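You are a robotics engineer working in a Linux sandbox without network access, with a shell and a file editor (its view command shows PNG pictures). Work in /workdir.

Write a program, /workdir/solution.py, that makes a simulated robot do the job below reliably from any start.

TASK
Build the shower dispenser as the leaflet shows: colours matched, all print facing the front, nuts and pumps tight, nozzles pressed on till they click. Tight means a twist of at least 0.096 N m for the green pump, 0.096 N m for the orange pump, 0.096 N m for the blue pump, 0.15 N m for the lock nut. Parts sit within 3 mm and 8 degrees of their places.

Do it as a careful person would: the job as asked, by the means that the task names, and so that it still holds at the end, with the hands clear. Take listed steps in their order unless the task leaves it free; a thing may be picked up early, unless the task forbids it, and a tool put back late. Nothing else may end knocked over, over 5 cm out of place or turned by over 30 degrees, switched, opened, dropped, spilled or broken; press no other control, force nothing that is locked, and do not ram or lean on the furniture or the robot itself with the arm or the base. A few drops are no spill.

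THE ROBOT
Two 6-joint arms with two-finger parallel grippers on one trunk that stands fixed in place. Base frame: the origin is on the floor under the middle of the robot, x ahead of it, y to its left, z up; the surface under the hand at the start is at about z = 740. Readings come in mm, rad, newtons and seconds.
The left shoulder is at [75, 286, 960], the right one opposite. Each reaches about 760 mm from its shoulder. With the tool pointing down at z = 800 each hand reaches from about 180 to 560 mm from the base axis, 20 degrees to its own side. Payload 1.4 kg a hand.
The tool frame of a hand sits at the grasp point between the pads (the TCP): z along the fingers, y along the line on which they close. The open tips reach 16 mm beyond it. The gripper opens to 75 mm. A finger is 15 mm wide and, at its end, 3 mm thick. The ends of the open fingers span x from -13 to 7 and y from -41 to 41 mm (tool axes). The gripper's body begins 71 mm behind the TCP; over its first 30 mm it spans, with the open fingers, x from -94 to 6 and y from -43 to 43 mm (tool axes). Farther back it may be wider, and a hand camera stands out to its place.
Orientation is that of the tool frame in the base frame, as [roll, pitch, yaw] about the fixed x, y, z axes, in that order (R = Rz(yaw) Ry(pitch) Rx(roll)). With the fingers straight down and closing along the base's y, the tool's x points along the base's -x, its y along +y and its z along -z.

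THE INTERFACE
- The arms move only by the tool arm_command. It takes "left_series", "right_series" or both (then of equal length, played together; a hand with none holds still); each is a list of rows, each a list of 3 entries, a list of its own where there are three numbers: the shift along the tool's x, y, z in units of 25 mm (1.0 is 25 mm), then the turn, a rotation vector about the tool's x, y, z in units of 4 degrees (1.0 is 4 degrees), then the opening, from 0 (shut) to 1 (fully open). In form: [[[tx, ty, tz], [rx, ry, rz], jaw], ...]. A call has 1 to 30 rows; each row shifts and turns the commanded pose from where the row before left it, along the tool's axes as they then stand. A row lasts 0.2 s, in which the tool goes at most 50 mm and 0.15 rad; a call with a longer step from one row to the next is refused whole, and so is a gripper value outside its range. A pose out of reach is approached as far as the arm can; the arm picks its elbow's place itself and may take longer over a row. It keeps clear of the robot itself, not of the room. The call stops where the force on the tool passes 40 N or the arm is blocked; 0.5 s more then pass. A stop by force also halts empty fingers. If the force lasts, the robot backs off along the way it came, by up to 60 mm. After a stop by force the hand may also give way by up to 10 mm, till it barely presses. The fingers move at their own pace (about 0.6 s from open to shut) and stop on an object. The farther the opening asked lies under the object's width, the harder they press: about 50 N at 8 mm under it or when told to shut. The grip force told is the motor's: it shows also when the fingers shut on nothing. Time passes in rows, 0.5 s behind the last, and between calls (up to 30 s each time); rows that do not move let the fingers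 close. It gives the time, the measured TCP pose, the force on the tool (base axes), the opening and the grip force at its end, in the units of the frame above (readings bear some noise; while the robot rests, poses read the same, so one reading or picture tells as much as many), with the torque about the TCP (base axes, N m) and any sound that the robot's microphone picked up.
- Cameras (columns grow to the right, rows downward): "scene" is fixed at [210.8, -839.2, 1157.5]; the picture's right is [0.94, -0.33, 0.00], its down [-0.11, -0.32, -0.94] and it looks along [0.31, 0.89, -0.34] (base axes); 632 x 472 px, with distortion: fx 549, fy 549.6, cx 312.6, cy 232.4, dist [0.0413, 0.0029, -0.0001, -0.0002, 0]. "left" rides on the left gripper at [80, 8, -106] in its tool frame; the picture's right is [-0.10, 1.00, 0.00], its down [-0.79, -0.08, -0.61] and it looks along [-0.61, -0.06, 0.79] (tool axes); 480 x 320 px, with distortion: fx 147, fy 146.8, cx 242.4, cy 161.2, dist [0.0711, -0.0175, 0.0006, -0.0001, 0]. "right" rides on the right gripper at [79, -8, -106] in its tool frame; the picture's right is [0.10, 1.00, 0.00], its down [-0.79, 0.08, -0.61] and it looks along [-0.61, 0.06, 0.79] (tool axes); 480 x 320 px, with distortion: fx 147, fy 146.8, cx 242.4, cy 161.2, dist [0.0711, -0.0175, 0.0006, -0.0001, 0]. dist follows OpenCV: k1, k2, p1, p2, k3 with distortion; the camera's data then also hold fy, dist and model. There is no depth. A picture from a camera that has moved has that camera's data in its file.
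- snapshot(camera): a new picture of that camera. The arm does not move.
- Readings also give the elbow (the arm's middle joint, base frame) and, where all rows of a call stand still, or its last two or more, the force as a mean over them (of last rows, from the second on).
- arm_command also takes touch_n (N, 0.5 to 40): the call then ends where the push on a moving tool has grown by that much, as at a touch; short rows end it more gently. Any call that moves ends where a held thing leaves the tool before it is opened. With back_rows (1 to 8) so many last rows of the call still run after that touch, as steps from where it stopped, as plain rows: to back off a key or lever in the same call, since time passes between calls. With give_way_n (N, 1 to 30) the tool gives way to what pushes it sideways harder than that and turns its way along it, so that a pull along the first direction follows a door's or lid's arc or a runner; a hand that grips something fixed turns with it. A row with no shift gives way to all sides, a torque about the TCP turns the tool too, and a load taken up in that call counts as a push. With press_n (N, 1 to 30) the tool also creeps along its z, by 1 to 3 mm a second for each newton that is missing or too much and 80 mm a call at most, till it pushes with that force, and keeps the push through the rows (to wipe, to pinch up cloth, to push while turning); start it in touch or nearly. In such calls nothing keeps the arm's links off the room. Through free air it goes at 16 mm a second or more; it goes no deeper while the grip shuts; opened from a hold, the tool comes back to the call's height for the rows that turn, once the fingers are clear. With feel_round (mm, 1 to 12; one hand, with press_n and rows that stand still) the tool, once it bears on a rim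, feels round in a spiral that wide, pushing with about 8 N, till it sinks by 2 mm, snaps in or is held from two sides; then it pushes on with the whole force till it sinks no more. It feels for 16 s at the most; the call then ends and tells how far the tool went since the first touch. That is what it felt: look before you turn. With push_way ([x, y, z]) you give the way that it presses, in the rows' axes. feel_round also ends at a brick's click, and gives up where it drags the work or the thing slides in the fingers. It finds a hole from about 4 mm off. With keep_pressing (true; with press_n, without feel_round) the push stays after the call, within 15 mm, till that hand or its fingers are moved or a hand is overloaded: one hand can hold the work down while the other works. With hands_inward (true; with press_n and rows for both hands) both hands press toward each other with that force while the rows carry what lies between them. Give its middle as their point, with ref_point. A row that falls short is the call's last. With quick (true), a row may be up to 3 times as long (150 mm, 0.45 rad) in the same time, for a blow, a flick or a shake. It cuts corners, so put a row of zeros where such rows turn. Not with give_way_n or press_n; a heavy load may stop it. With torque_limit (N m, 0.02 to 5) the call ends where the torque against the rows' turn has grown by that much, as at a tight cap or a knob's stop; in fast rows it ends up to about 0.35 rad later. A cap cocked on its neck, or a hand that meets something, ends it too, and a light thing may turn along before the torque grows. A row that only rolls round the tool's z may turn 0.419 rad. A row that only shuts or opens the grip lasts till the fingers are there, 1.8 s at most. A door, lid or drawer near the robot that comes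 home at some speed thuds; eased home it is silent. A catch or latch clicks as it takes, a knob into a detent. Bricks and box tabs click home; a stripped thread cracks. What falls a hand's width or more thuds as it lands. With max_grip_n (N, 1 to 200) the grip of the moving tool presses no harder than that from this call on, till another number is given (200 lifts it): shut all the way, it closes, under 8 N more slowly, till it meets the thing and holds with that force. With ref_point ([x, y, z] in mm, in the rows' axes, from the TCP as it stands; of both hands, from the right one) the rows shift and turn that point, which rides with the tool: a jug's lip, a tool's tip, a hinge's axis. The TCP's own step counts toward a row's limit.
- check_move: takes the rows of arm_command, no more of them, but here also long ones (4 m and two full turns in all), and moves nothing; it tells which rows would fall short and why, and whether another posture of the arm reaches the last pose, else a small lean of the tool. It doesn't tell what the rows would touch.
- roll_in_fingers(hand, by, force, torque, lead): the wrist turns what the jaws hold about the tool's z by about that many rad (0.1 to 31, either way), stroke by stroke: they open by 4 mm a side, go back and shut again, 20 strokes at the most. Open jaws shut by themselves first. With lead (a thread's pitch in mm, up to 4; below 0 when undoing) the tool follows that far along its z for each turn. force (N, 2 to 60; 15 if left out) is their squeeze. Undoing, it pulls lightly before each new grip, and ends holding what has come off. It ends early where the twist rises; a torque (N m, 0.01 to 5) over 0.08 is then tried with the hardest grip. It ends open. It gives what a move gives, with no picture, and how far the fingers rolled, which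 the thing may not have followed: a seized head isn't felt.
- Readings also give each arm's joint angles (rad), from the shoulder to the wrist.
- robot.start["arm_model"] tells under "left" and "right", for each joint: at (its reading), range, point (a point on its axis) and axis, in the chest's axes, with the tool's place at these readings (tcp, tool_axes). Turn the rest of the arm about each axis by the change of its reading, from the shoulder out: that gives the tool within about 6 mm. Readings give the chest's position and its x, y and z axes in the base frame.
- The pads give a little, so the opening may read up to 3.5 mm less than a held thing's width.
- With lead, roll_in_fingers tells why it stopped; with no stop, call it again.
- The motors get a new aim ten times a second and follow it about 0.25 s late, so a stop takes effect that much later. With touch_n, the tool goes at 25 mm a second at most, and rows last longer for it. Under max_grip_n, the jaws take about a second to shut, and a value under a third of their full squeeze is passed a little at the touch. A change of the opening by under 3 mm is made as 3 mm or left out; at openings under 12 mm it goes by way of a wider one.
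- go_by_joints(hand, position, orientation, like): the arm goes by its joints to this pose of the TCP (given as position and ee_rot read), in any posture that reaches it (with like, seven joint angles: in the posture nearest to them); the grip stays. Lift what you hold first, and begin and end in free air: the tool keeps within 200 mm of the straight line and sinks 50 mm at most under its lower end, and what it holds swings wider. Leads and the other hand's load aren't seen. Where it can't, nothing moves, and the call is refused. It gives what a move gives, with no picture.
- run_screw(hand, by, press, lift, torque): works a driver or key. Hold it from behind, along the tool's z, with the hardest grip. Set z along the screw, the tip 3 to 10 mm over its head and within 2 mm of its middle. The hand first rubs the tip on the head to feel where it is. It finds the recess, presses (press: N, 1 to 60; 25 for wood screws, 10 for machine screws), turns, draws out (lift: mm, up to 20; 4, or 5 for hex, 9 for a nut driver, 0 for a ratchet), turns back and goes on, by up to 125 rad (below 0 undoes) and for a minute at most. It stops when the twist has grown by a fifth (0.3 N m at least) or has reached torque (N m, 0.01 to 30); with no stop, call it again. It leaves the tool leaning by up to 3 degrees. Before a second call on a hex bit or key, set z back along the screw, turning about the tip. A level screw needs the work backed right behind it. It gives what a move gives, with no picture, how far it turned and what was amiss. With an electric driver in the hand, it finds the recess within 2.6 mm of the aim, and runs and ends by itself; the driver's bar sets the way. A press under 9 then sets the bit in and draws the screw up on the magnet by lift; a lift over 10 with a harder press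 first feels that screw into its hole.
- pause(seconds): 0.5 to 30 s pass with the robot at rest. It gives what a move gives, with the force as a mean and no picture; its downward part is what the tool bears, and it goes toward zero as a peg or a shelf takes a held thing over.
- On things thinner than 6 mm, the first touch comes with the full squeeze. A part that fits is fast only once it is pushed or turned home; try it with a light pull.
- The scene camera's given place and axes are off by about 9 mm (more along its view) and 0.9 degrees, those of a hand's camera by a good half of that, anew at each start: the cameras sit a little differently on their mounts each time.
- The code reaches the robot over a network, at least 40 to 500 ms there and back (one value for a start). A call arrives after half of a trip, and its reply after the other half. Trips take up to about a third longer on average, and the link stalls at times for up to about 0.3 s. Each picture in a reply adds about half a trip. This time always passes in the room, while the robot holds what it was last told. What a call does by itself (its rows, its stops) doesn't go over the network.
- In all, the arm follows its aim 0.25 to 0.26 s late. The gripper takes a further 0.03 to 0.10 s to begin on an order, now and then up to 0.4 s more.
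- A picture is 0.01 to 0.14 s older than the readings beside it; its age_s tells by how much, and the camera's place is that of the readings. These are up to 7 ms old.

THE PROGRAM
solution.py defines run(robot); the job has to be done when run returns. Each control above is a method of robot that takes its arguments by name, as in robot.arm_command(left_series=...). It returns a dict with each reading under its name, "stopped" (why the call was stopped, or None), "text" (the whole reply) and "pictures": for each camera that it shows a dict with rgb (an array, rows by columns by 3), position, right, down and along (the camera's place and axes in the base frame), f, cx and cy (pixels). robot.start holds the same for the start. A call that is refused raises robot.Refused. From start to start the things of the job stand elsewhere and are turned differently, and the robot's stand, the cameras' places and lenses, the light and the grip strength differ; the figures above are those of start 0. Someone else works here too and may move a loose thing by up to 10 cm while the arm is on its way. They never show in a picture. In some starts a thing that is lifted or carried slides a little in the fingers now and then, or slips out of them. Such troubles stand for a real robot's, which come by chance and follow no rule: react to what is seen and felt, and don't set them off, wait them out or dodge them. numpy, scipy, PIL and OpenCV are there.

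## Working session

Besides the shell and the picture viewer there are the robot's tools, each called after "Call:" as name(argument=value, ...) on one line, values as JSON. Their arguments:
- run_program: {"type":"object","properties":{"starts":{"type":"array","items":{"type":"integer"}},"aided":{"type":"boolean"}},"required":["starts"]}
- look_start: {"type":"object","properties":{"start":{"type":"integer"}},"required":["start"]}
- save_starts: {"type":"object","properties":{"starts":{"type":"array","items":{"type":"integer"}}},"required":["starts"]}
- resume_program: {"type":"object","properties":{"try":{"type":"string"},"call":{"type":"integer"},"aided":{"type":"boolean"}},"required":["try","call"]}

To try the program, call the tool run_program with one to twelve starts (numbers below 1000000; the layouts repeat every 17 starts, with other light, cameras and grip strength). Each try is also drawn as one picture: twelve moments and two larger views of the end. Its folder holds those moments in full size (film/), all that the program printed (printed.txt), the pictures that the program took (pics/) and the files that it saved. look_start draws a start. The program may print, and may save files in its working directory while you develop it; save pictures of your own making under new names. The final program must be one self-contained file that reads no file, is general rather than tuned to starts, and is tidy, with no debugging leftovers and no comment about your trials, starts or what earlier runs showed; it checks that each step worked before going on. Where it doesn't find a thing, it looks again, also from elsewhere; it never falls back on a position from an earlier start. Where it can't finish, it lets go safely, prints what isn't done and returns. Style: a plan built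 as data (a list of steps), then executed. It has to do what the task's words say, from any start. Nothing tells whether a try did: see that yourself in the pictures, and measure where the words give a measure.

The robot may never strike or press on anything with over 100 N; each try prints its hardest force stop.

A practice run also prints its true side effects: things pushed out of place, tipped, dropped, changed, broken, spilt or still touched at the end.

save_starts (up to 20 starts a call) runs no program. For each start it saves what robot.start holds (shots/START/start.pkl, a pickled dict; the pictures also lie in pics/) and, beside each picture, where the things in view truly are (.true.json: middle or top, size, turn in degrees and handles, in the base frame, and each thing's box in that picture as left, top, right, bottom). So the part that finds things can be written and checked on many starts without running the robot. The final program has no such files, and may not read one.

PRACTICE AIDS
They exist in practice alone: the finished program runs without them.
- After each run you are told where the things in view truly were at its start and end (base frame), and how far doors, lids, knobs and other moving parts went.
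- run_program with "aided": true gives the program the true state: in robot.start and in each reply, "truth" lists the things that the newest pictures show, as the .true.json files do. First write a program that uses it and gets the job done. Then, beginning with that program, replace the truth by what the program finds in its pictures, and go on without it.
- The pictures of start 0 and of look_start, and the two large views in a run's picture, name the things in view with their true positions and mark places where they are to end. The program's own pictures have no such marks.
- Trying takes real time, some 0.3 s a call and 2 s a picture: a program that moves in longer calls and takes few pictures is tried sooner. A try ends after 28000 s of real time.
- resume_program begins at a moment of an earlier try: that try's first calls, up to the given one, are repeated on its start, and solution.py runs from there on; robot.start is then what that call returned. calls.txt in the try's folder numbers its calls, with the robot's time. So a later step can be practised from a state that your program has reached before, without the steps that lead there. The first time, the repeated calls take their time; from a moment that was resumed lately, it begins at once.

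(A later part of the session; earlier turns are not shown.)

```bash
cd /workdir && cat src/g_map.py
```

```text
# ---------------------------------------------------------------- the map

RESTING = np.array([8, 8, 0.2, 0.002, 0.002, 0.15])
LOOSE = np.array([8, 8, 6, 0.2, 0.2, 0.2])
SLIDE = np.array([0.2, 0.03, 0.45, 0.002, 0.01, 0.002])     # between the pads; z is up, y the closing line
SLID = np.array([1, 0.08, 1.1, 0.005, 0.025, 0.005])
SWING = np.array([1.5, 0.1, 1.5, 0.01, 0.3, 0.01])
MODEL_ERROR = np.diag(np.array([0.2, 0.2, 0.2, 0.002, 0.002, 0.002]) ** 2)
SHOWING = 1.8   # pixels by which a held thing must have moved for that to be believed
HALO = 0.3      # pixels by which all outlines of a thing may seem too wide or too narrow
Edges = namedtuple("Edges", "points ways weights contrasts ridges outward")


def copied(values):
    return {name: value.copy() if isinstance(value, np.ndarray) else value for name, value in values.items()}


def turnings(pose, point):
    """This pose, turned all round about the plumb line through one of its points."""
    return nudged(pose @ frame(point), np.outer(np.arange(0, 360, 3) * DEG, np.eye(6)[5])) @ frame(-point)


class Map:
    """Where the things are and how the arms truly lie, estimated together in one Kalman filter."""

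    def __init__(self, start):
        self.arms = [Arm(name, start, k * ARM_SPREAD.size) for k, name in enumerate(("left", "right"))]
        self.things = make_things(2 * ARM_SPREAD.size)
        self.random = np.random.default_rng(0)
        self.forget()

    def forget(self):
        """Starts afresh: no thing is known, and the arms have their usual errors."""
        self.spread = np.diag(np.r_[np.tile(ARM_SPREAD.ravel(), 2), np.ones(6 * len(self.things))] ** 2)
        for arm in self.arms:
            arm.errors = USUAL_ERRORS.copy()
        for thing in self.things.values():
            self.lose(thing)

    def known(self, *without):
        return [thing for thing in self.things.values() if thing.known and thing.base.known and thing not in without]

    def put(self, thing, pose, spread, parent=None):
        """Takes the thing to be at this pose, to within this spread in its parent's axes."""
        thing.parent, thing.known = parent, True
        thing.local = pose if parent is None else inverse(parent.pose) @ pose
        self.spread[thing.slot, :] = self.spread[:, thing.slot] = 0
        self.loosen(thing, spread)

    def lose(self, thing):
        """Keeps a thing's last pose only as a hint for the search."""
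        thing.local, thing.parent, thing.known = thing.pose, None, False
        thing.votes = np.zeros_like(thing.votes)

    def remember(self):
        nodes = [self, *self.arms, *self.things.values()]
        return [(node, copied(vars(node))) for node in nodes]

    @staticmethod
    def recall(memory):
        for node, values in memory:
            vars(node).update(copied(values))

    def in_sight(self, eye, points, but=None):
        """Which of the points no known thing hides from the eye, but for one."""
        rays, depth = unit(points - eye), np.inf
        for thing in (thing for thing in self.known() if thing.base is not but):
            depth = np.minimum(depth, thing.kind.cast(apply(inverse(thing.pose), eye), rays @ thing.pose[:3, :3])[0])
        return depth > norm(points - eye) - 2

    def loosen(self, thing, spread):
        """Adds to the doubt about a thing's pose; a held one slides between the pads and swings about them."""
        ways = np.eye(6) * spread
        if thing.parent in self.arms:
            up = unit(thing.parent.pose[2, :3] * [1, 0, 1])
            ways = lever(thing.local[:3, 3] - PAD) @ np.kron(np.eye(2), np.c_[np.cross(Y, up), Y, up]) @ ways
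        self.spread[np.ix_(thing.slot, thing.slot)] += ways @ ways.T

    def effects(self, node):
        """How each unknown shifts and turns a thing or a tool, about the room's origin."""
        matrix = np.zeros((6, len(self.spread)))
        if isinstance(node, Arm):
            matrix[:, node.slot] = node.effects(node.tool_at, node.q)
        elif node is not None:
            axes = np.eye(3) if node.parent is None else node.parent.pose[:3, :3]
            matrix = self.effects(node.parent)
            matrix[:, node.slot] = lever(-node.pose[:3, 3]) @ np.kron(np.eye(2), axes)
        return matrix

    def absorb(self, change):
        for arm in self.arms:
            arm.errors = arm.errors + change[arm.slot].reshape(ARM_SPREAD.shape)
        for thing in self.known():
            thing.local = nudged(thing.local, change[thing.slot])

    def enter(self, picture):
        """Forgets what held only for the posture of this arm's last picture."""
        arm = picture.arm
        keep, slot = np.exp(-norm(picture.q - arm.last_look) / 0.7), arm.slot.reshape(-1, 6)[WOBBLE]
        arm.last_look = picture.q
        arm.errors[WOBBLE] *= keep
        self.spread[slot, :] *= keep
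        self.spread[:, slot] *= keep
        self.spread[slot, slot] += (1 - keep ** 2) * ARM_SPREAD[WOBBLE] ** 2
        picture.place()

    # ------------------------------------------------------------ searching by paint

    def scores(self, thing, backdrops, poses):
        """How well the paints in the pictures agree with the thing at each pose, at most 1."""
        parts = [part for part in self.things.values()
                 if part is thing or (part.base is thing and not thing.known and part.kind.radius > 60)]
        agreement, seen = np.sum([backdrop.evidence(part.kind, poses @ inverse(thing.pose) @ part.pose)
                                  for part in parts for backdrop in backdrops], 0)
        scores = agreement / (seen + 0.2 * np.sqrt(len(backdrops)))
        return scores - (thing.kind.faces_us & (poses[:, 0, 1] < 0.5))

    def best_pose(self, thing, backdrops, poses, jitter, scales=(0.5, 0.3, 0.17, 0.1)):
        """The pose that agrees best with the pictures, starting from these; and its score."""
        middle = frame(thing.kind.middle)
        for scale in (*scales, 0):
            scores = self.scores(thing, backdrops, poses)
            order = np.argsort(-scores)[:12]
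            best = poses[order[0]], scores[order[0]]
            steps = scale * self.random.standard_normal((25, len(order), 6)) @ jitter
            steps[0] = 0
            poses = (nudged(poses[order] @ middle, steps) @ inverse(middle)).reshape(-1, 4, 4)
        return best

    def search_resting(self, thing, backdrops, rest_, radius):
        """Looks for the thing in one of its ways of resting, within this radius of its last place."""
        mark, spots = thing.kind.marks[0], [np.zeros((0, 3))]
        centre = apply(rest_, mark.centre)
        for backdrop in backdrops:
            rays = backdrop.picture.rays(np.argwhere(backdrop.open_map(mark.paint)[::2, ::2] > 50)[:, ::-1] * 2.0)
            eye, rays = backdrop.picture.pose[:3, 3], rays[rays[:, 2] < -0.1]
            points = eye + rays * (centre[2] - eye[2]) / rays[:, 2:]
            on_table = (np.abs(points[:, :2] - [550, 0]) < [400, 680]).all(1)
            spots.append(points[on_table & (norm((points - thing.middle)[:, :2]) < radius + thing.kind.radius)])
        cells, votes = np.unique((np.vstack(spots) / 8).round() * 8 * [1, 1, 0], axis=0, return_counts=True)
        if not len(cells):
            return None, 0
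        count = int(np.clip(12 * len(cells), 400, 2500))
        chosen = cells[self.random.choice(len(cells), count, p=np.sqrt(votes) / np.sqrt(votes).sum())]
        poses = frame(chosen, about(Z, self.random.uniform(0, 2 * np.pi, count))) @ frame(-centre * [1, 1, 0]) @ rest_
        jitter = np.diag([8 + thing.kind.radius / 5, 8 + thing.kind.radius / 5, 0, 0, 0, 0.6])
        pose, _ = self.best_pose(thing, backdrops, poses, jitter)
        return self.best_pose(thing, backdrops, turnings(pose, mark.centre), jitter / 4)

    def seems_turned(self, picture, thing):
        """Whether the paints agree clearly better with the thing when it is turned on its spot."""
        scores = self.scores(thing, [Backdrop(picture, self.known(thing))], turnings(thing.pose, thing.kind.marks[0].centre))
        return scores.max() > scores[0] + 0.1

    def search_anyhow(self, thing, backdrops, radius):
        """Looks for the thing in any pose, where several pictures show its paint with nothing to explain it."""
        mark, span = thing.kind.marks[0], np.arange(-radius, radius, 5)
        points = np.float32(grid(thing.middle[0] + span, thing.middle[1] + span, TABLE + np.arange(3, 190, 5)))
        votes = sum(backdrop.paint_at(mark.paint, points, norm(points - backdrop.picture.pose[:3, 3]) + 6)
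                    for backdrop in backdrops)
        points = points[votes > max(1.3, 0.7 * votes.max())]
        if not len(points):
            return None, 0
        spots = points[self.random.choice(len(points), 100)]
        spots[::2] = [points[norm(points - spot) < norm(np.ptp(mark.points, axis=0))].mean(0) for spot in spots[::2]]
        turns = Rotation.random(3000, random_state=self.random).as_matrix()
        poses = frame(spots.repeat(30, 0), turns) @ frame(-mark.centre)
        jitter = np.diag([8, 8, 8, 0.6, 0.6, 0.6])
        pose, _ = self.best_pose(thing, backdrops, poses, jitter, (0.7, 0.5, 0.4, 0.3, 0.2))
        turned = frame(apply(pose, mark.centre), turns) @ frame(-mark.centre)
        return self.best_pose(thing, backdrops, np.concatenate([[pose], turned]), jitter, (0.4, 0.3, 0.2, 0.12, 0.07))

    # ------------------------------------------------------------ measuring by edges

    def edge_points(self, picture, thing):
        """Points along those lines of the thing that show in the picture."""
        pose, eye = thing.pose, picture.pose[:3, 3]
        start, end, styles = thing.kind.lines(apply(inverse(pose), eye))
        lengths = np.minimum(norm(picture.pixels(apply(pose, start)) - picture.pixels(apply(pose, end))), 300) / 2.5
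        counts = np.maximum(lengths.round(), 1).astype(int)
        points, line = subdivide(start, end, counts)
        ways, styles, weights = unit(end - start)[line], styles[line], np.minimum(lengths / counts, 1)[line]
        pixels, normals, _ = self.edge_geometry(picture, pose, points, ways)
        probes = pixels + normals * np.array([0, -0.7, 0.7, -2.5, 2.5])[:, None, None]
        depth, paint, hand = picture.cast(np.clip(probes, -50, picture.size + 50), self.known())
        keep = picture.shows(pixels) & (depth[0] > norm(apply(pose, points) - eye) - 0.8)
        keep &= (hand[1:3] == hand[3:]).all(0)
        keep &= (paint[1] != paint[2]) | (styles != Shape.EDGE) | (paint[1] == PAINTS.index("steel"))
        outward = np.sign(depth[2] - depth[1]) * (np.abs(depth[2] - depth[1]) > 8) * (styles == Shape.EDGE)
        values = points, ways, weights, CONTRASTS[paint[1], paint[2]], styles == Shape.RIDGE, outward
        return Edges(*[value[keep] for value in values])

    @staticmethod
    def edge_geometry(picture, pose, points, ways):
        """Pixels and normals of edge points, and how a step of the thing moves them along the normals."""
        placed = apply(pose, points)
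        pixels = picture.pixels(placed)
        slopes = (picture.pixels(placed + 0.01 * np.eye(3)[:, None]) - pixels) / 0.01
        normals = unit(np.einsum("kna,nk->na", slopes, ways @ pose[:3, :3].T))[:, ::-1] * [1, -1]
        pull = np.einsum("kna,na->nk", slopes, normals)
        return pixels, normals, np.c_[pull, np.cross(placed - pose[:3, 3], pull)]

    def fit(self, picture, thing, prior):
        """Moves the thing onto its edges in the picture; gives the fit's quality and its normal equations."""
        expected = thing.pose
        to_local = np.eye(4) if thing.parent is None else inverse(thing.parent.pose)
        edges = self.edge_points(picture, thing)
        if edges.weights.sum() < 6:
            return None
        slopes = self.edge_geometry(picture, expected, edges.points, edges.ways)[2]
        doubt = np.sqrt(((slopes @ prior) * slopes).sum(1).mean())
        if doubt > 2:
            at_middle = lever(thing.middle - expected[:3, 3])
            jitter = 1.3 * np.linalg.cholesky(at_middle @ prior @ at_middle.T + 1e-9 * np.eye(6)).T
            steps = self.random.standard_normal((int(min(40 * doubt ** 2, 1200)), 6)) @ jitter
            poses = nudged(expected @ frame(thing.kind.middle), steps) @ frame(-thing.kind.middle)
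            backdrop = Backdrop(picture, self.known(thing))
            thing.local = to_local @ self.best_pose(thing, [backdrop], poses, jitter)[0]
        prior = np.pad(prior, (0, 1)) + np.diag([0] * 6 + [HALO ** 2])
        for k, reach in enumerate([3, 3, 2, 2, 1.3, 1.3, 0.9, 0.9][0 if doubt > 2 else 3 if doubt > 0.9 else 5:]):
            if doubt > 0.9 and k % 2 == (doubt <= 2):
                edges = self.edge_points(picture, thing)
                if edges.weights.sum() < 6:
                    return None
            pixels, normals, slopes = self.edge_geometry(picture, thing.pose, edges.points, edges.ways)
            offsets, clarity = picture.edge_offsets(pixels, normals, edges.contrasts, edges.ridges, reach)
            slopes, step = np.c_[slopes, edges.outward], np.r_[step_between(expected, thing.pose), 0]
            offsets += slopes @ step
            trust = clarity * edges.weights / np.sqrt(1 + edges.weights.sum() / 60) / (0.55 * reach) ** 2
            for _ in range(4):
                weighted = slopes.T * trust / (1 + ((offsets - slopes @ step) / (0.8 * reach)) ** 2) ** 2
                information, pull = weighted @ slopes, weighted @ offsets
                step = np.linalg.solve(np.eye(7) + prior @ information, prior @ pull)
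            thing.local = to_local @ nudged(expected, step[:6])
        quality = (clarity * edges.weights) @ (np.abs(offsets - slopes @ step) < 0.8) / edges.weights.sum()
        shared = information[:6, 6] / (information[6, 6] + HALO ** -2)
        return quality, information[:6, :6] - np.outer(shared, information[6, :6]), pull[:6] - shared * pull[6]

    def measure(self, picture, thing, least=0.42):
        """Corrects the map by the thing's edges. Gives the fit's quality, or None if too little is in view."""
        if not len(thing.kind.edges) or not picture.shows(picture.pixels(thing.middle), -100):
            return None
        link = self.effects(thing)
        link[:, picture.arm.slot] -= picture.arm.effects(picture.arm.camera_at, picture.q)
        link = lever(thing.pose[:3, 3]) @ link
        prior, before = link @ self.spread @ link.T, thing.local
        result = self.fit(picture, thing, prior + MODEL_ERROR)
        thing.local = before
        if result is None:
            return None
        quality, information, pull = result
        damping = np.linalg.inv(np.eye(6) + information @ (prior + MODEL_ERROR))
        surprise = (damping @ pull) @ (prior + MODEL_ERROR) @ (damping @ pull)
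        if quality >= least and surprise < 40:
            gain = self.spread @ link.T @ damping
            self.spread -= gain @ information @ link @ self.spread
            self.spread = (self.spread + self.spread.T) / 2
            self.absorb(gain @ pull)
            picture.place()
            return quality
        return 0.0

    def take_in(self, picture, *wanted):
        """Measures the known things in a picture, these first; gives the quality of each one's fit."""
        self.enter(picture)
        others = sorted(self.known(*wanted), key=lambda thing: -len(thing.kind.marks) * thing.kind.radius)
        fits = {thing: self.measure(picture, thing, thing.kind.least if thing in wanted else 0.6) for thing in [*wanted, *others]}
        for thing in fits:
            if fits[thing] and (thing.parent is None or (thing.parent in self.arms and not thing.sure)):
                self.read_sign(picture, thing)
        return fits

    def take_in_held(self, picture, load, *wanted):
        """The same with a load among the wanted things, which may have slid or swung in the fingers."""
        self.enter(picture)
        up, swivel, trials = unit(load.parent.pose[2, :3] * [1, 0, 1]), load.kind.swivel, []
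        guesses = [(load.local, SLIDE + swivel / 6, 0), (load.gripped, 2 * SLIDE + swivel, 0.08)]   # with their doubts
        guesses += [(shifted(load.local, -drop * up), SLID + swivel / 2, 0.17) for drop in (-4.5, 4, 8, 12, 16)]
        guesses += [(load.local, SWING, 0.27)]
        memory, before = self.remember(), picture.pixels(apply(load.pose, load.kind.corners))
        for local, spread, doubt in guesses:
            doubt *= 0.45 / load.kind.least     # faint things fit wrong poses more easily
            if not trials or trials[0][0] < 0.9 - doubt:
                load.local = local
                self.loosen(load, spread)
                quality = self.measure(picture, load, least=0.1) or 0
                shows = norm(picture.pixels(apply(load.pose, load.kind.corners)) - before).mean() > SHOWING
                if shows or not doubt or local is load.gripped:
                    trials.append((quality - doubt, load.local if doubt else local, spread))
                self.recall(memory)
                picture.place()
        _, load.local, spread = max(trials, key=lambda trial: trial[0])
        self.loosen(load, spread)
        return self.take_in(picture, *wanted)

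    @staticmethod
    def follow_tip(picture, pump):
        """Swings a held pump about the pads to where the end of its white tube shows; edges miss a small swing."""
        swings = np.arange(-40, 41) / 2
        poses = frame(PAD) @ spun(Y, swings) @ frame(-PAD) @ pump.local
        probes = on_axis(*range(-14, 9, 2))[:, None] + 5.5 * np.outer([0, -1, 1], pump.local[1, :3])
        pixels = picture.pixels(apply(pump.parent.pose @ poses, probes.reshape(-1, 3)))
        light = sample((picture.raw * picture.gain).min(-1), pixels).reshape(len(swings), -1, 3)
        middle, beside = light[..., 0], light[..., 1:].max(-1)
        ridge = np.clip((middle - beside) / np.maximum(np.median(middle[:, 6:], 1)[:, None] - beside, 25), 0, 1)
        scores = ridge[:, 6:].mean(1) - ridge[:, :6].mean(1) - np.abs(swings) / 100
        if scores.max() > max(0.7, scores[swings == 0][0] + 0.25):
            pump.local = pump.gripped = poses[scores.argmax()]

    def read_sign(self, picture, thing):
        """Lets a picture vote on which way round a thing is, and turns the thing's frame to the best twin."""
        sign, eye = thing.kind.sign, picture.pose[:3, 3]
        if sign is None or norm(eye - thing.middle) > sign.reach:
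            return
        for twin, pose in enumerate(thing.pose @ sign.twins):
            to_eye, colours = apply(inverse(pose), eye) - sign.inner.mean(0), []
            facing = unit(to_eye) @ sign.normal
            for probes, share in ((sign.inner, 0.5), (sign.outer, 0.25)) if facing > 0.35 else ():
                points = apply(pose, probes)
                pixels = picture.pixels(points)
                seen = picture.shows(pixels)
                seen[seen] = picture.cast(pixels[seen], self.known())[0] > norm(eye - points[seen]) - 2
                if seen.mean() >= share:
                    colours.append(sample(picture.raw, pixels[seen]).mean(0) * picture.gain / SHADES[1])
            if len(colours) == 2:
                weight = min(1, 0.6 * facing * sign.reach / norm(to_eye)) ** 2
                thing.votes[twin] = np.clip(thing.votes[twin] + weight * sign.test(*colours), -2, 2)
        thing.turn_to(thing.votes.argmax() if thing.votes.max() > thing.votes[0] + 0.25 else 0)

    # ------------------------------------------------------------ finding

    def guesses(self, thing, backdrops, radius, usual, likely):
        """Poses that the paints suggest, each with its score, its spread and how far-fetched it is, if that is known."""
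        found = [(pose, self.scores(thing, backdrops, pose[None])[0] + 0.15,
                  (RESTING if thing.kind.rests_at(pose) else LOOSE) / 5, 0) for pose in likely]
        usual |= len(thing.kind.rests) == 1
        for k, rest_ in enumerate(thing.kind.rests[:1 if usual else None]):
            guess = self.search_resting(thing, backdrops, rest_, radius)
            found.append((*guess, RESTING if len(backdrops) > 1 else RESTING * [3, 3, 1, 1, 1, 1], 0.03 * (k > 0)))
            if not usual and len(backdrops) > 1:
                found.append((*guess, LOOSE, None))
        if not usual and len(backdrops) > 1 and radius < 300:
            found.append((*self.search_anyhow(thing, backdrops, radius), LOOSE, None))
        return found

    def oddness(self, thing):
        """How far-fetched a pose is that is no way of resting: it needs another thing to lean on."""
        if height_of(thing.pose, thing.kind.corners) < -4:
            return 1.0
        others = Space([other for other in self.known(thing) if other.parent not in self.arms])
        return 0.1 if others.room(shifted(thing.pose, 5 * Z)[None], kind_skin(thing.kind))[0] < 10 else 0.35

    def bears_out(self, thing, pictures):
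        """Measures a thing in all pictures; gives the fits' mean quality, or zero if too many fail."""
        fits = []
        for picture in sorted(pictures, key=lambda picture: norm(picture.pose[:3, 3] - thing.middle)):
            self.enter(picture)
            fits.append(self.measure(picture, thing, thing.kind.least + 0.1))
        fits = np.array([fit for fit in fits if fit is not None] or [not len(thing.kind.edges)])
        return fits.mean() * (np.mean(fits > 0) >= 0.4)

    def find(self, thing, pictures, least=0.3, radius=np.inf, usual=False, likely=()):
        """Searches the pictures for a thing and checks it by its edges; says whether it is known now.

        With usual, only its usual way of resting is tried; likely poses are tried as well."""
        self.lose(thing)
        for picture in pictures:
            picture.place()
        backdrops, hint = [Backdrop(picture, self.known()) for picture in pictures], thing.pose
        guesses, trials = self.guesses(thing, backdrops, radius, usual, likely), [(0, self.remember())]
        least = max(least, max(guess[1] for guess in guesses) - 0.2)
        for pose, score, spread, doubt in guesses:
            if score >= least:
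                self.put(thing, pose, spread)
                if quality := self.bears_out(thing, pictures):
                    trials.append((quality + score - (self.oddness(thing) if doubt is None else doubt), self.remember()))
                self.recall(trials[0][1])
        self.recall(max(trials, key=lambda trial: trial[0])[1])
        if thing.known:
            thing.turn_like(hint)
            for picture in pictures:
                picture.place()
                self.read_sign(picture, thing)
        return thing.known

    def calibrate(self, pictures, landmarks):
        """Learns the arms' errors from large things; begins with another picture as long as the fits disagree."""
        trials = []
        for first in (2, 4, 0, 9, 11, 5):
            fits = defaultdict(list)
            self.forget()
            for picture in pictures[first:] + pictures[:first]:
                for thing, fit in self.take_in(picture).items():
                    if fit is not None:
                        fits[thing].append(fit)
                for thing in landmarks:
                    if not thing.known:
                        self.find(thing, [picture], least=0.42, usual=True)
            for thing in fits:
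                if np.mean(fits[thing]) < 0.3:
                    self.lose(thing)
            fits = np.array([0, *itertools.chain(*fits.values())])
            trials.append((fits.sum(), self.remember()))
            if np.mean(fits > 0) > 0.85:
                break
        self.recall(max(trials, key=lambda trial: trial[0])[1])
```

```bash
cd /workdir && cat src/j_carry.py src/k_find.py src/o_screw.py
```

```text
# ---------------------------------------------------------------- choosing grasps

TAKING_GAP, LEAVING_GAP, HOVER = 8.0, 4.0, 45.0
REGRASP_COST = 6.0
FALL = 7.0      # mm that a thing may drop when it is set on the table
Carry = namedtuple("Carry", "arm grasp pose goal cost")


def strain(arm, tools, lift, least=0.07):
    """How awkward these tool poses are for the arm, there and that much higher; infinite out of reach."""
    poses = np.array([tools, shifted(tools, lift * Z)])
    q, margins = arm.joints_for(poses), arm.leeway(poses)
    cost = (2 * np.exp(-margins / 0.14).sum(-1) + 0.3 * q[..., 4] ** 2 + 0.1 * q[..., 5] ** 2).max(0)
    cost += (norm((tools[..., :3, 3] - arm.root)[..., :2]) / 600) ** 3
    return np.where(margins.min((0, -1)) > least, cost, np.inf)


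def crowding(room, is_taking):
    """The cost of having no more room than this; a hand that comes to take a thing has nothing to guide it."""
    return np.select([room >= 10, room >= 6, room >= 3, room >= 1], [0, 0.2, 0.8, 7 if is_taking else 3], np.inf)


def height_of(poses, points):
    """How high the lowest of these points is over the table."""
    return (poses[..., 2, :3] @ points.T).min(-1) + poses[..., 2, 3] - TABLE


def spared(kind, pose, grasps):
    """Grasps that set a thing on the table, leant less and held higher where the hand needs that; and their costs."""
    tools = pose @ grasps
    if height_of(pose, kind.corners) > 1:
        return grasps, 0 * tools[..., 2, 3]
    pitch = np.arctan2(-tools[..., 2, 0], -tools[..., 2, 2]) / DEG
    lean = np.clip(pitch - np.clip(pitch, -30, 46), -kind.slack, kind.slack)
    tools = tools @ frame(PAD) @ spun(Y, lean) @ frame(-PAD)
    load = height_of(tools @ inverse(grasps), kind.corners)
    rise = np.maximum(-load, 1 - height_of(tools, hand_skin(1, 40, corners=True)))
    cost = np.where(load + rise < FALL, (load + rise + np.abs(lean)) / 8, np.inf)
    return inverse(pose) @ shifted(tools, rise[..., None] * Z), cost


def lift_for(space, kind, pose):
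    """How far a thing must rise from a pose to be clear of all others."""
    lifts = np.arange(HOVER, 140, 10)
    return lifts[np.argmax(space.room(shifted(pose, np.outer(lifts, Z)), kind_skin(kind)) >= 10)]


def parking(space, kind, area, rests, allowed=None):
    """Poses on free spots of the table, spread over the area (two corners) and in all turns."""
    spots = grid(np.arange(max(area[0, 0], 270), min(area[1, 0], 540), 15), np.arange(*area[:, 1], 15))
    spots = spots[space.maps[-1][space.cells(spots)] < TABLE]
    spots, chosen = spots[allowed(spots)] if allowed else spots, []
    for spot in spots[np.argsort(np.abs(spots[:, 0] - 370) + 0.25 * np.abs(spots[:, 1]))]:
        if len(chosen) < 14 and all(norm(spot - other) > 75 for other in chosen):
            chosen.append(spot)
    poses = np.array([frame([*spot, 0], about(Z, yaw)) @ frame(-apply(rest_, kind.middle) * [1, 1, 0]) @ rest_
                      for rest_ in rests for spot in chosen for yaw in np.arange(12) * 30 * DEG]).reshape(-1, 4, 4)
    return poses[space.room(shifted(poses, 2 * Z), kind_skin(kind)) >= 16]


class Carrier:
    """Finds the cheapest chain of carries that takes a thing to one of its goals, by way of the table.

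    Its table of costs has a column for each hold, and rows for taking the thing from its place and from each
    parking pose, and for setting it to each parking pose and each goal."""

    def __init__(self, arms, space, thing, goals, parks, goal_cost):
        self.space, self.corners = space, thing.kind.corners
        self.parks, self.poses = len(parks), np.concatenate([[thing.pose], parks, parks, goals])
        self.holds = [(arm, grasp) for arm in arms for grasp in thing.kind.grasps]
        in_hand = thing.parent in arms
        if in_hand:
            self.holds.append((thing.parent, Grasp(inverse(thing.local), thing.parent.opening, 0.0)))
        grasps = np.array([grasp.pose for _, grasp in self.holds])
        is_own = np.arange(len(grasps)) >= len(grasps) - in_hand
        sides, extras = np.array([(arm.side, grasp.cost / 2) for arm, grasp in self.holds]).T
        lifts = [lift_for(space, thing.kind, pose) for pose in self.poses[[0, -1]]]
        self.costs, self.grasps, ways = np.full((len(self.poses), len(grasps)), np.inf), [], {}
        for row, pose in enumerate(self.poses):
            way = row > self.parks, *pose[2].round(2)
            if way not in ways:
                used, cost = spared(thing.kind, pose, grasps) if way[0] else (grasps, np.where(is_own, np.inf, 0))
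                tools = pose @ used
                clear = (height_of(tools, hand_skin(1, 40, corners=True)) > 0) & (apply(tools, CAMERA)[:, 2] > TABLE + 15)
                level = np.abs(tools[:, 2, 1]) < 0.35       # the fingers come from above, one on each side
                ways[way] = used, np.where(clear & level, cost + extras, np.inf)
            used, cost = ways[way]
            self.grasps.append(used)
            for arm in arms:
                columns = np.flatnonzero((sides == arm.side) & np.isfinite(cost))
                tools, is_goal = pose @ used[columns], row > 2 * self.parks
                lift = lifts[1] if is_goal else HOVER if row else lifts[0]
                self.costs[row, columns] = cost[columns] + strain(arm, tools, lift, np.where(is_own[columns], 0.02, 0.07))
                if is_goal:
                    self.costs[row, columns] += goal_cost(arm, tools)
        for tool in thing.tried:
            self.costs[0] += 5 * np.exp(-(norm(step_between(tool, thing.pose @ grasps) * [1, 1, 1, 30, 30, 30]) / 15) ** 2)
        self.checked, self.grace = np.zeros(self.costs.shape, bool), np.outer(2.5 * is_own, Z)
        if in_hand:
            self.costs[0], self.checked[0] = np.where(is_own, 0, np.inf), True

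    def check(self, row, column):
        """Adds the cost of crowding at a pose, for this hold and the others of its kind."""
        arm, width = self.holds[column][0], self.holds[column][1].width
        alike = np.array([holder is arm and grasp.width == width for holder, grasp in self.holds])
        columns = np.flatnonzero(alike & ~self.checked[row] & np.isfinite(self.costs[row]))
        gap = LEAVING_GAP if row > self.parks and height_of(self.poses[row], self.corners) > 1 else TAKING_GAP
        q = arm.joints_for(shifted(self.poses[row] @ self.grasps[row][columns], self.grace[columns]))
        room = self.space.arm_room(arm, q, hand_skin(arm.side, round(width + 2 * gap)))
        self.costs[row, columns] += crowding(room, is_taking=row <= self.parks)
        self.checked[row, columns] = True

    def cheapest(self):
        """The cheapest chain by the costs known so far, as rows and columns: take, set, take, ... set."""
        first, taking, setting, ending = np.split(self.costs, [1, 1 + self.parks, 1 + 2 * self.parks])
        totals, origins = [first[0]], []
        for _ in range(3 if self.parks else 0):
            arrivals = setting + totals[-1]
            departures = taking + arrivals.min(1)[:, None] + REGRASP_COST
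            totals.append(departures.min(0))
            origins.append((departures.argmin(0), arrivals.argmin(1)))
        ends = np.array(totals)[:, None] + ending
        if not np.isfinite(ends).any():
            return None
        stage, goal, column = np.unravel_index(ends.argmin(), ends.shape)
        links = [(1 + 2 * self.parks + goal, column)]
        for parks, columns in origins[:stage][::-1]:
            park = parks[column]
            links, column = [(1 + self.parks + park, columns[park]), (1 + park, column), *links], columns[park]
        return [(0, column), *links]

    def first_carry(self):
        """The first carry of the cheapest chain that has room; its goal is None if it ends on the way."""
        while links := self.cheapest():
            unchecked = [link for link in links if not self.checked[link]]
            if not unchecked:
                row, column = links[1]
                goal = row - 1 - 2 * self.parks if len(links) == 2 else None
                return Carry(*self.holds[column], self.poses[row], goal, sum(self.costs[link] for link in links))
            self.check(*unchecked[0])
        return None


# ---------------------------------------------------------------- finding things

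# Place of the tool, heading, pitch and roll, for the left arm; the right arm's are mirrored.
SURVEY = [((275, 330, 975), 0, -8, 0), ((340, 390, 965), 15, 0, 75), ((420, 310, 975), 5, 18, 0),
          ((345, 250, 960), -5, 0, -75), ((405, 70, 975), -25, 18, 0), ((290, 90, 980), -15, -8, 0),
          ((350, 140, 960), -25, 0, 65)]
SECOND_SURVEY = [((380, 60, 960), -30, 5, -60), ((470, 200, 965), -10, 25, 70), ((330, 440, 965), 20, 0, -70),
                 ((450, 430, 975), 25, 25, 0), ((300, 220, 950), -15, -15, 40)]
LOOKOUTS = (240, -140, 820, -25, -15, -100), (600, 520, 1000, 25, 50, 100)      # the same, least and most
SEARCH_SPOTS = [(0, 0, 140)] * 5 + [(-90, 0, 240), (0, 120, 240), (90, 0, 240), (0, -120, 240)]     # x, y and radius
MOVED = np.array([2, 2, 0.2, 0.005, 0.005, 0.04])


class Finder(Rig):
    """Looks for the things, at the start and whenever one is not where it was."""

    area = np.array([[270, -300], [540, 300]])      # where things may be put aside: two corners

    def views(self, arm, views):
        mirror = np.array([1, arm.side, 1])
        return [arm.joints_for(aimed(place * mirror, heading * arm.side, pitch, roll * arm.side))
                for place, heading, pitch, roll in views]

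    def survey(self):
        """Looks at the table from many sides with both hands, and finds all things."""
        for arm in self.arms:
            self.drive(arm, [arm.resting])
        pictures, things = [], self.things
        flasks = [things[f"{colour} flask"] for colour in COLOURS]
        for views in (SURVEY, SECOND_SURVEY):
            for arm in self.arms:
                for q in self.views(arm, views):
                    with contextlib.suppress(Trouble):
                        self.travel(arm, q)
                    self.look(arm)
                    pictures.append(self.picture)
            self.map.calibrate(pictures, [things["stand"], things["bar"], *flasks])
            large_first = [things["leaflet"], things["rack"], *flasks, things["holder"], *things.values()]
            for usual, thing in itertools.product((True, False), large_first):
                if not thing.known and thing.kind.marks:
                    self.map.find(thing, pictures, least=0.16 if thing is things["holder"] else 0.25, usual=usual)
            self.place_supports()
            if all(thing.known for thing in things.values()):
                break
        places = np.array([thing.middle[:2] for thing in self.map.known()]).reshape(-1, 2)
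        self.area = np.array([places.min(0, initial=300), places.max(0, initial=0)])
        for name in ("first nut", "second nut"):
            things[name].votes[0] += 1      # laid out for the job, they stand the right way up unless seen otherwise

    def place_supports(self):
        """The wood under the bar and under the nameplates is best told from what rests on it."""
        bar, plates = self.things["bar"], [self.things[f"{colour} nameplate"] for colour in COLOURS]
        if bar.known:
            self.map.put(self.things["cradle"], shifted(bar.pose, -10 * Z), RESTING / 10)
        if all(plate.known for plate in plates):
            middle = min(plates, key=lambda plate: sum(norm(plate.middle - other.middle) for other in plates))
            self.map.put(self.things["holder"], frame([*middle.middle[:2], TABLE], about(Z, yaw_of(middle.pose))), RESTING / 10)

    def postures(self):
        """For each arm, many postures to look from."""
        found = {}
        for arm in self.arms:
            x, y, z, heading, pitch, roll = self.map.random.uniform(*LOOKOUTS, (12000, 6)).T
            outward = np.arctan2(y * arm.side - arm.root[1], x - arm.root[0]) / DEG
            poses = aimed(np.c_[x, y * arm.side, z], outward + heading, pitch, roll)
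            found[arm] = arm.joints_for(poses[arm.leeway(poses).min(1) > 0.15])
        return found

    def lookouts(self, arm, target, normal, earlier):
        """Cost, arm, posture and eye of the best free views of a point: near, against its normal, and new."""
        q = self.postures[arm]
        tools, cameras = arm.tool_at(q), arm.camera_at(q)
        x, y, z = apply(inverse(cameras), target).T
        to_eye = cameras[:, :3, 3] - target
        facing = np.ones(len(q)) if normal is None else unit(to_eye) @ normal
        costs = norm(to_eye) / 100 + 2 * (1 - facing) + 0.3 * norm(q - arm.q) + (arm is not self.busy)
        for picture in earlier:
            costs += 3 * np.exp((unit(to_eye) @ unit(picture.pose[:3, 3] - target) - 1) / 0.15)
        good = (np.abs(x) < 0.9 * z) & (np.abs(y + 0.45 * z) < 0.3 * z) & (facing > 0.45) & (norm(to_eye) > 120)
        if not all(thing.known for thing in self.things.values() if thing.kind.grasps):
            good &= np.minimum(tools[:, 2, 3], cameras[:, 2, 3]) > TABLE + 165
        best = np.flatnonzero(good)[np.argsort(costs[good])][:250]
        best = best[self.space().arm_room(arm, q[best], self.skin(arm)) >= 16][:60]
        return [(costs[k], arm, q[k], cameras[k, :3, 3]) for k in best]

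    def go_to_view(self, points, normal=None, earlier=(), within=None):
        """Takes an empty hand to where its camera shows these points; says whether there is such a place."""
        empty = [arm for arm in self.arms if not self.held(arm)]
        choices = [choice for arm in empty for choice in self.lookouts(arm, points.mean(0), normal, earlier)]
        choices.sort(key=lambda choice: choice[0])
        unhidden = (choice for choice in choices if self.map.in_sight(choice[3], points, within).mean() > 0.7)
        for _, arm, q, _ in itertools.islice(unhidden, 3):
            with contextlib.suppress(Trouble):
                self.travel(arm, q)
                return True
        return False

    def inspect(self, thing):
        """Looks at those sides of a thing that may bear its sign, until it is sure which one does."""
        sign = thing.kind.sign
        for pose in (thing.pose @ sign.twins)[thing.votes[0] - thing.votes <= SURE]:
            if not thing.sure and self.go_to_view(apply(pose, sign.inner[::3]), pose[:3, :3] @ sign.normal):
                self.is_there(self.busy, thing)

    def add_view(self, point, pictures, within=None):
        """Adds a picture of a point from a new side; says whether there was one to be had."""
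        if found := self.go_to_view(point[None], earlier=pictures, within=within):
            self.look(self.busy)
            pictures.append(self.picture)
        return found

    def holds_up(self, thing, likely):
        """Looks closely from several sides at a thing that was just found, and finds it once more in these views."""
        pictures, guess = [], thing.pose
        for _ in range(3):
            self.add_view(apply(thing.pose, thing.kind.marks[0].centre), pictures, within=thing)
        return len(pictures) < 2 or self.map.find(thing, pictures, least=0.28, radius=25, likely=[guess, *likely])

    def search(self, thing, pictures=(), likely=()):
        """Finds a thing anew: round its last place first, then farther and farther from it."""
        pictures, last = list(pictures), thing.middle
        if pictures and self.map.find(thing, pictures, least=0.42, radius=120) and self.holds_up(thing, likely):
            return
        self.map.lose(thing)
        space = self.space()
        for x, y, radius in SEARCH_SPOTS:
            spot = last + [x, y, 0]
            spot[2] = max(space.maps[2][space.cells(spot)], TABLE) + 10
            thing.local = shifted(thing.local, last - thing.middle)
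            if self.add_view(spot, pictures) and len(pictures) > 2:
                if self.map.find(thing, pictures, least=0.28, radius=radius, likely=likely) and self.holds_up(thing, likely):
                    return
        for arm in self.arms:
            if not self.held(arm):
                for q in self.views(arm, SURVEY):
                    self.travel(arm, q)
                    self.look(arm)
                    pictures.append(self.picture)
                if self.map.find(thing, pictures[-len(SURVEY):], least=0.25) and self.holds_up(thing, likely):
                    return
        raise Trouble(f"the {thing.name} was not found")

    def is_there(self, arm, thing):
        """Looks whether a loose thing still is about where it was, and finds it anew if not."""
        good = thing.kind.least + 0.12
        self.map.loosen(thing, MOVED)
        self.look(arm, thing)
        if (fit := self.fits[thing] or 0) < good:
            self.map.loosen(thing, LOOSE * [1, 1, 0.2, 0.3, 0.3, 1])
            fit = self.map.take_in(self.picture, thing)[thing] or 0
        if fit > 0.8 or (fit >= good and not self.map.seems_turned(self.picture, thing)):
            return True
        self.search(thing, [self.picture])
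        return False


# ---------------------------------------------------------------- screwing and pressing

Thread = namedtuple("Thread", "width height newtons twist turns")
Winding = namedtuple("Winding", "arm pitch heading arc")
STROKE_GAP, STROKE_PACE = 3.0, 22.0     # mm on each side, and degrees for each row
IDLE_TWIST = 0.08                       # N m that the wrist's own friction may show


def pressing(arm, q):
    """The push of one newton downward, leant a little to spare the wrist; and the mm that the arm gives to it."""
    tools, points, _ = chain(arm.root, q)
    pads = apply(tools, PAD)
    lean = unit(pads - points[..., 3, :]) * [1, 1, 0]
    force = lean / np.maximum(norm(lean) / 0.17, 1)[..., None] - Z
    wrench = np.concatenate([force, 0 * force], -1)
    bent = chain(arm.root, q + load_torques(arm.root, q, wrench, pads) / STIFFNESS)[0]
    return wrench, norm((bent - tools)[..., :3, 3])


def give_cost(arm, tools):
    """The cost of an arm's being too soft to press hard with its tool at these poses."""
    return 5 * np.maximum(pressing(arm, arm.joints_for(tools))[1] - 3.5, 0)


def grasps_round(axis, width, headings, pitch):
    return axis @ np.array([grasp.pose for grasp in pinches((0, 0, 0), width, headings, [pitch])])


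class Fastener(Slider):
    """Turns nuts and pumps tight, stroke by stroke, and presses nozzles on."""

    def winding(self, axis, width):
        """The arm, lean and first heading that allow the longest clockwise stroke about an axis."""
        space, headings, choices = self.space(), np.arange(0, -360, -7.5), []
        for arm, pitch in itertools.product(self.arms, (0, 10, 20, 30, 40)):
            tools = grasps_round(axis, width, headings, pitch)
            free = (arm.leeway(tools).min(1) > 0.07) & (arm.leeway(shifted(tools, HOVER * Z)).min(1) > 0.03)
            free[free] = space.arm_room(arm, arm.joints_for(tools[free]), hand_skin(arm.side, round(width + 2 * STROKE_GAP))) >= 1
            runs = np.array([np.argmin(np.r_[np.roll(free, -k), False]) for k in range(len(free))])
            choices.append(Winding(arm, pitch, headings[runs.argmax()], 7.5 * (runs.max() - 1)))
        best = max(choices, key=lambda choice: choice.arc - 1.5 * choice.pitch + 25 * (choice.arm is self.busy))
        if best.arc < 45:
            raise Trouble("no hand can turn there")
        return best

    def stroke(self, axis, thread, winding, back, arc):
        """Opens, turns back by so much, grips and turns on; the fingers slip before the thread takes harm.

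        Gives the twist in N m at the stroke's end."""
        arm, pitch, heading, _ = winding
        returning = np.linspace(back, 0, 2 + int(back / STROKE_PACE))
        turning = np.r_[np.linspace(0, arc - 10, 2 + int(arc / STROKE_PACE)), arc - 3, arc]
        aims, jaws = [arm.aim], []
        for turns, down, jaw in ((returning, 0, (thread.width + 2 * STROKE_GAP) / 75), (turning, 2, 0.0)):
            path = arm.joints_for(grasps_round(axis, thread.width, heading - turns, pitch))
            lead = self.lead(arm, path[1:], push(-down * Z)) + FRICTION * np.tanh(np.diff(path, axis=0) / 0.0005)
            aims += [aims[-1], *(path[1:] + lead)]
            jaws += [jaw] * len(path)
        arm.jaw = 0.0
        self.send(arm, aims[1:], jaws, quick=True, max_grip_n=thread.newtons)
        if abs(arm.opening - thread.width) > 3:
            raise Trouble("the fingers lost the thing that they were to turn")
        return (STIFFNESS[5] * (arm.q - arm.aim)[5] + arm.wrench[5]) / 2 - IDLE_TWIST

    def screw_down(self, thing, host, seat, thread):
        """Turns a part that sits on its thread until the twist shows twice that it is tight."""
        axis = seat @ frame(thread.height * Z)
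        winding = self.winding(host.pose @ axis, thread.width)
        arm = winding.arm
        first = grasps_round(axis, thread.width, [winding.heading], winding.pitch)[0]
        arm.jaw = (thread.width + 2 * TAKING_GAP) / 75
        self.travel(arm, arm.joints_for(shifted(host.pose @ first, HOVER * Z)))
        self.check_work(arm, thing)
        self.come_down(arm, host.pose @ first)
        self.grip(arm, 0, thread.newtons)
        if abs(arm.opening - thread.width) > 3:
            self.map.lose(thing)
            raise Trouble(f"the {thing.name} is not on its thread")
        arc, turned, firm, lower = 0, 0, 0, 0.0
        while firm < 2 and turned < 360 * (thread.turns + 2.5):
            back, arc = arc, 45 if firm else winding.arc
            twist = self.stroke(shifted(host.pose @ axis, -lower * Z), thread, winding, back, arc)
            lower = np.clip(lower + 0.5 * (arm.pose - host.pose @ first)[2, 3], -5, 6)
            if firm and twist < thread.twist:   # the fingers slip too early to tell
                thread = thread._replace(newtons=min(thread.newtons + 4, 200))
            turned, firm = turned + arc, firm + 1 if twist >= thread.twist else 0
        self.let_go(arm, thing, host.pose @ seat, SEATED, host)
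        if firm < 2:
            raise Trouble(f"the {thing.name} did not come tight")

    def press(self, arm):
        """Presses down, harder and harder as far as the arm's give allows, until it clicks; says whether it did."""
        path, self.clicked = arm.q[None], False
        with contextlib.suppress(Stopped):
            for newtons in (4, 9, 14, 20, 26, 32, 38):
                if not self.clicked and not self.astray and arm.distance_to(path[0]) < 10:
                    self.follow(arm, path, self.lead(arm, path, newtons * pressing(arm, path)[0]))
        self.astray = True
        with contextlib.suppress(Stopped):
            self.rebase()
        return self.clicked

    def grip_in_place(self, thing):
        """Grips a part where it sits, in the posture in which an arm is stiffest."""
        carry = Carrier(self.arms, self.space(thing), thing, thing.pose[None], np.zeros((0, 4, 4)), give_cost).first_carry()
        if not carry or not self.close_on(thing, carry.arm, carry.grasp):
            self.map.lose(thing)
            raise Trouble(f"the {thing.name} could not be gripped where it sits")
```

```bash
cd /workdir && ls runs | tail -30; cat pm.py; d=$(ls -d runs/037_start1115*); cat $d/printed.txt; wc -l $d/calls.txt; sed -n 1,5p $d/calls.txt | cut -c1-200; ls $d/pics | head -5; cat $d/pics/$(ls $d/pics | grep json | sed -n 70p)
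```

```text
035_start1080
035_start1081
035_start1082
035_start1083
035_start1084
035_start1086
036_start1088
036_start1089
036_start1091
036_start1093
036_start1094
036_start1096
036_start1097
036_start1100
036_start1101
036_start1102
036_start1103
036_start1104
037_start1105
037_start1106
037_start1107
037_start1108
037_start1109
037_start1112
037_start1113
037_start1115
037_start1116
037_start1118
037_start1119
037_start1120
from dev import *
import glob
run=sorted(glob.glob(f'runs/{sys.argv[1]}*'))[0];fs=sorted(glob.glob(run+'/pics/*.png'))[3:];idx=eval(sys.argv[2]);sc=float(sys.argv[3]);c=eval(sys.argv[4]) if len(sys.argv)>4 else (0,0,480,320)
ims=[cv2.resize(cv2.imread(fs[i])[c[1]:c[3],c[0]:c[2]],None,fx=sc,fy=sc,interpolation=cv2.INTER_CUBIC) for i in idx]
mont(ims,max(1,1440//ims[0].shape[1]),1,labels=[f'{i}:'+os.path.basename(fs[i])[:5] for i in idx])
bar, attempt 1: the bar did not go in
bar, attempt 2: the bar did not go in
bar, attempt 3: the bar did not go in
bar, attempt 4: the bar did not go in
bar, attempt 5: the bar did not go in
bar, attempt 6: the bar did not go in
bar, attempt 7: the bar did not go in
bar, attempt 8: the arm was stopped: stopped in row 12 (right hand): the force on the tool passed its limit at 40 N (the readings are from after the stop); the commanded pose is now the measured one
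bar, attempt 9: the bar did not go in
bar, attempt 10: the bar did not go in
Not done: bar, first nut, second nut, green pump, orange pump, blue pump, green nozzle, orange nozzle, blue nozzle
675 runs/037_start1115/calls.txt
1 1.1 s go_by_joints
2 2.2 s go_by_joints
3 5.7 s arm_command
4 8.2 s arm_command
5 10.8 s arm_command
000_left.json
000_left.png
000_right.json
000_right.png
000_scene.json
{"position": [448.8, 82.2, 953.9], "right": [0.9943, -0.0816, 0.0675], "down": [-0.0941, -0.3888, 0.9165], "along": [-0.0486, -0.9177, -0.3943], "f": 147.0, "cx": 242.4, "cy": 161.2, "fy": 146.8, "dist": [0.0711, -0.0175, 0.0006, -0.0001, 0], "model": "radial", "age_s": 0.046}
```

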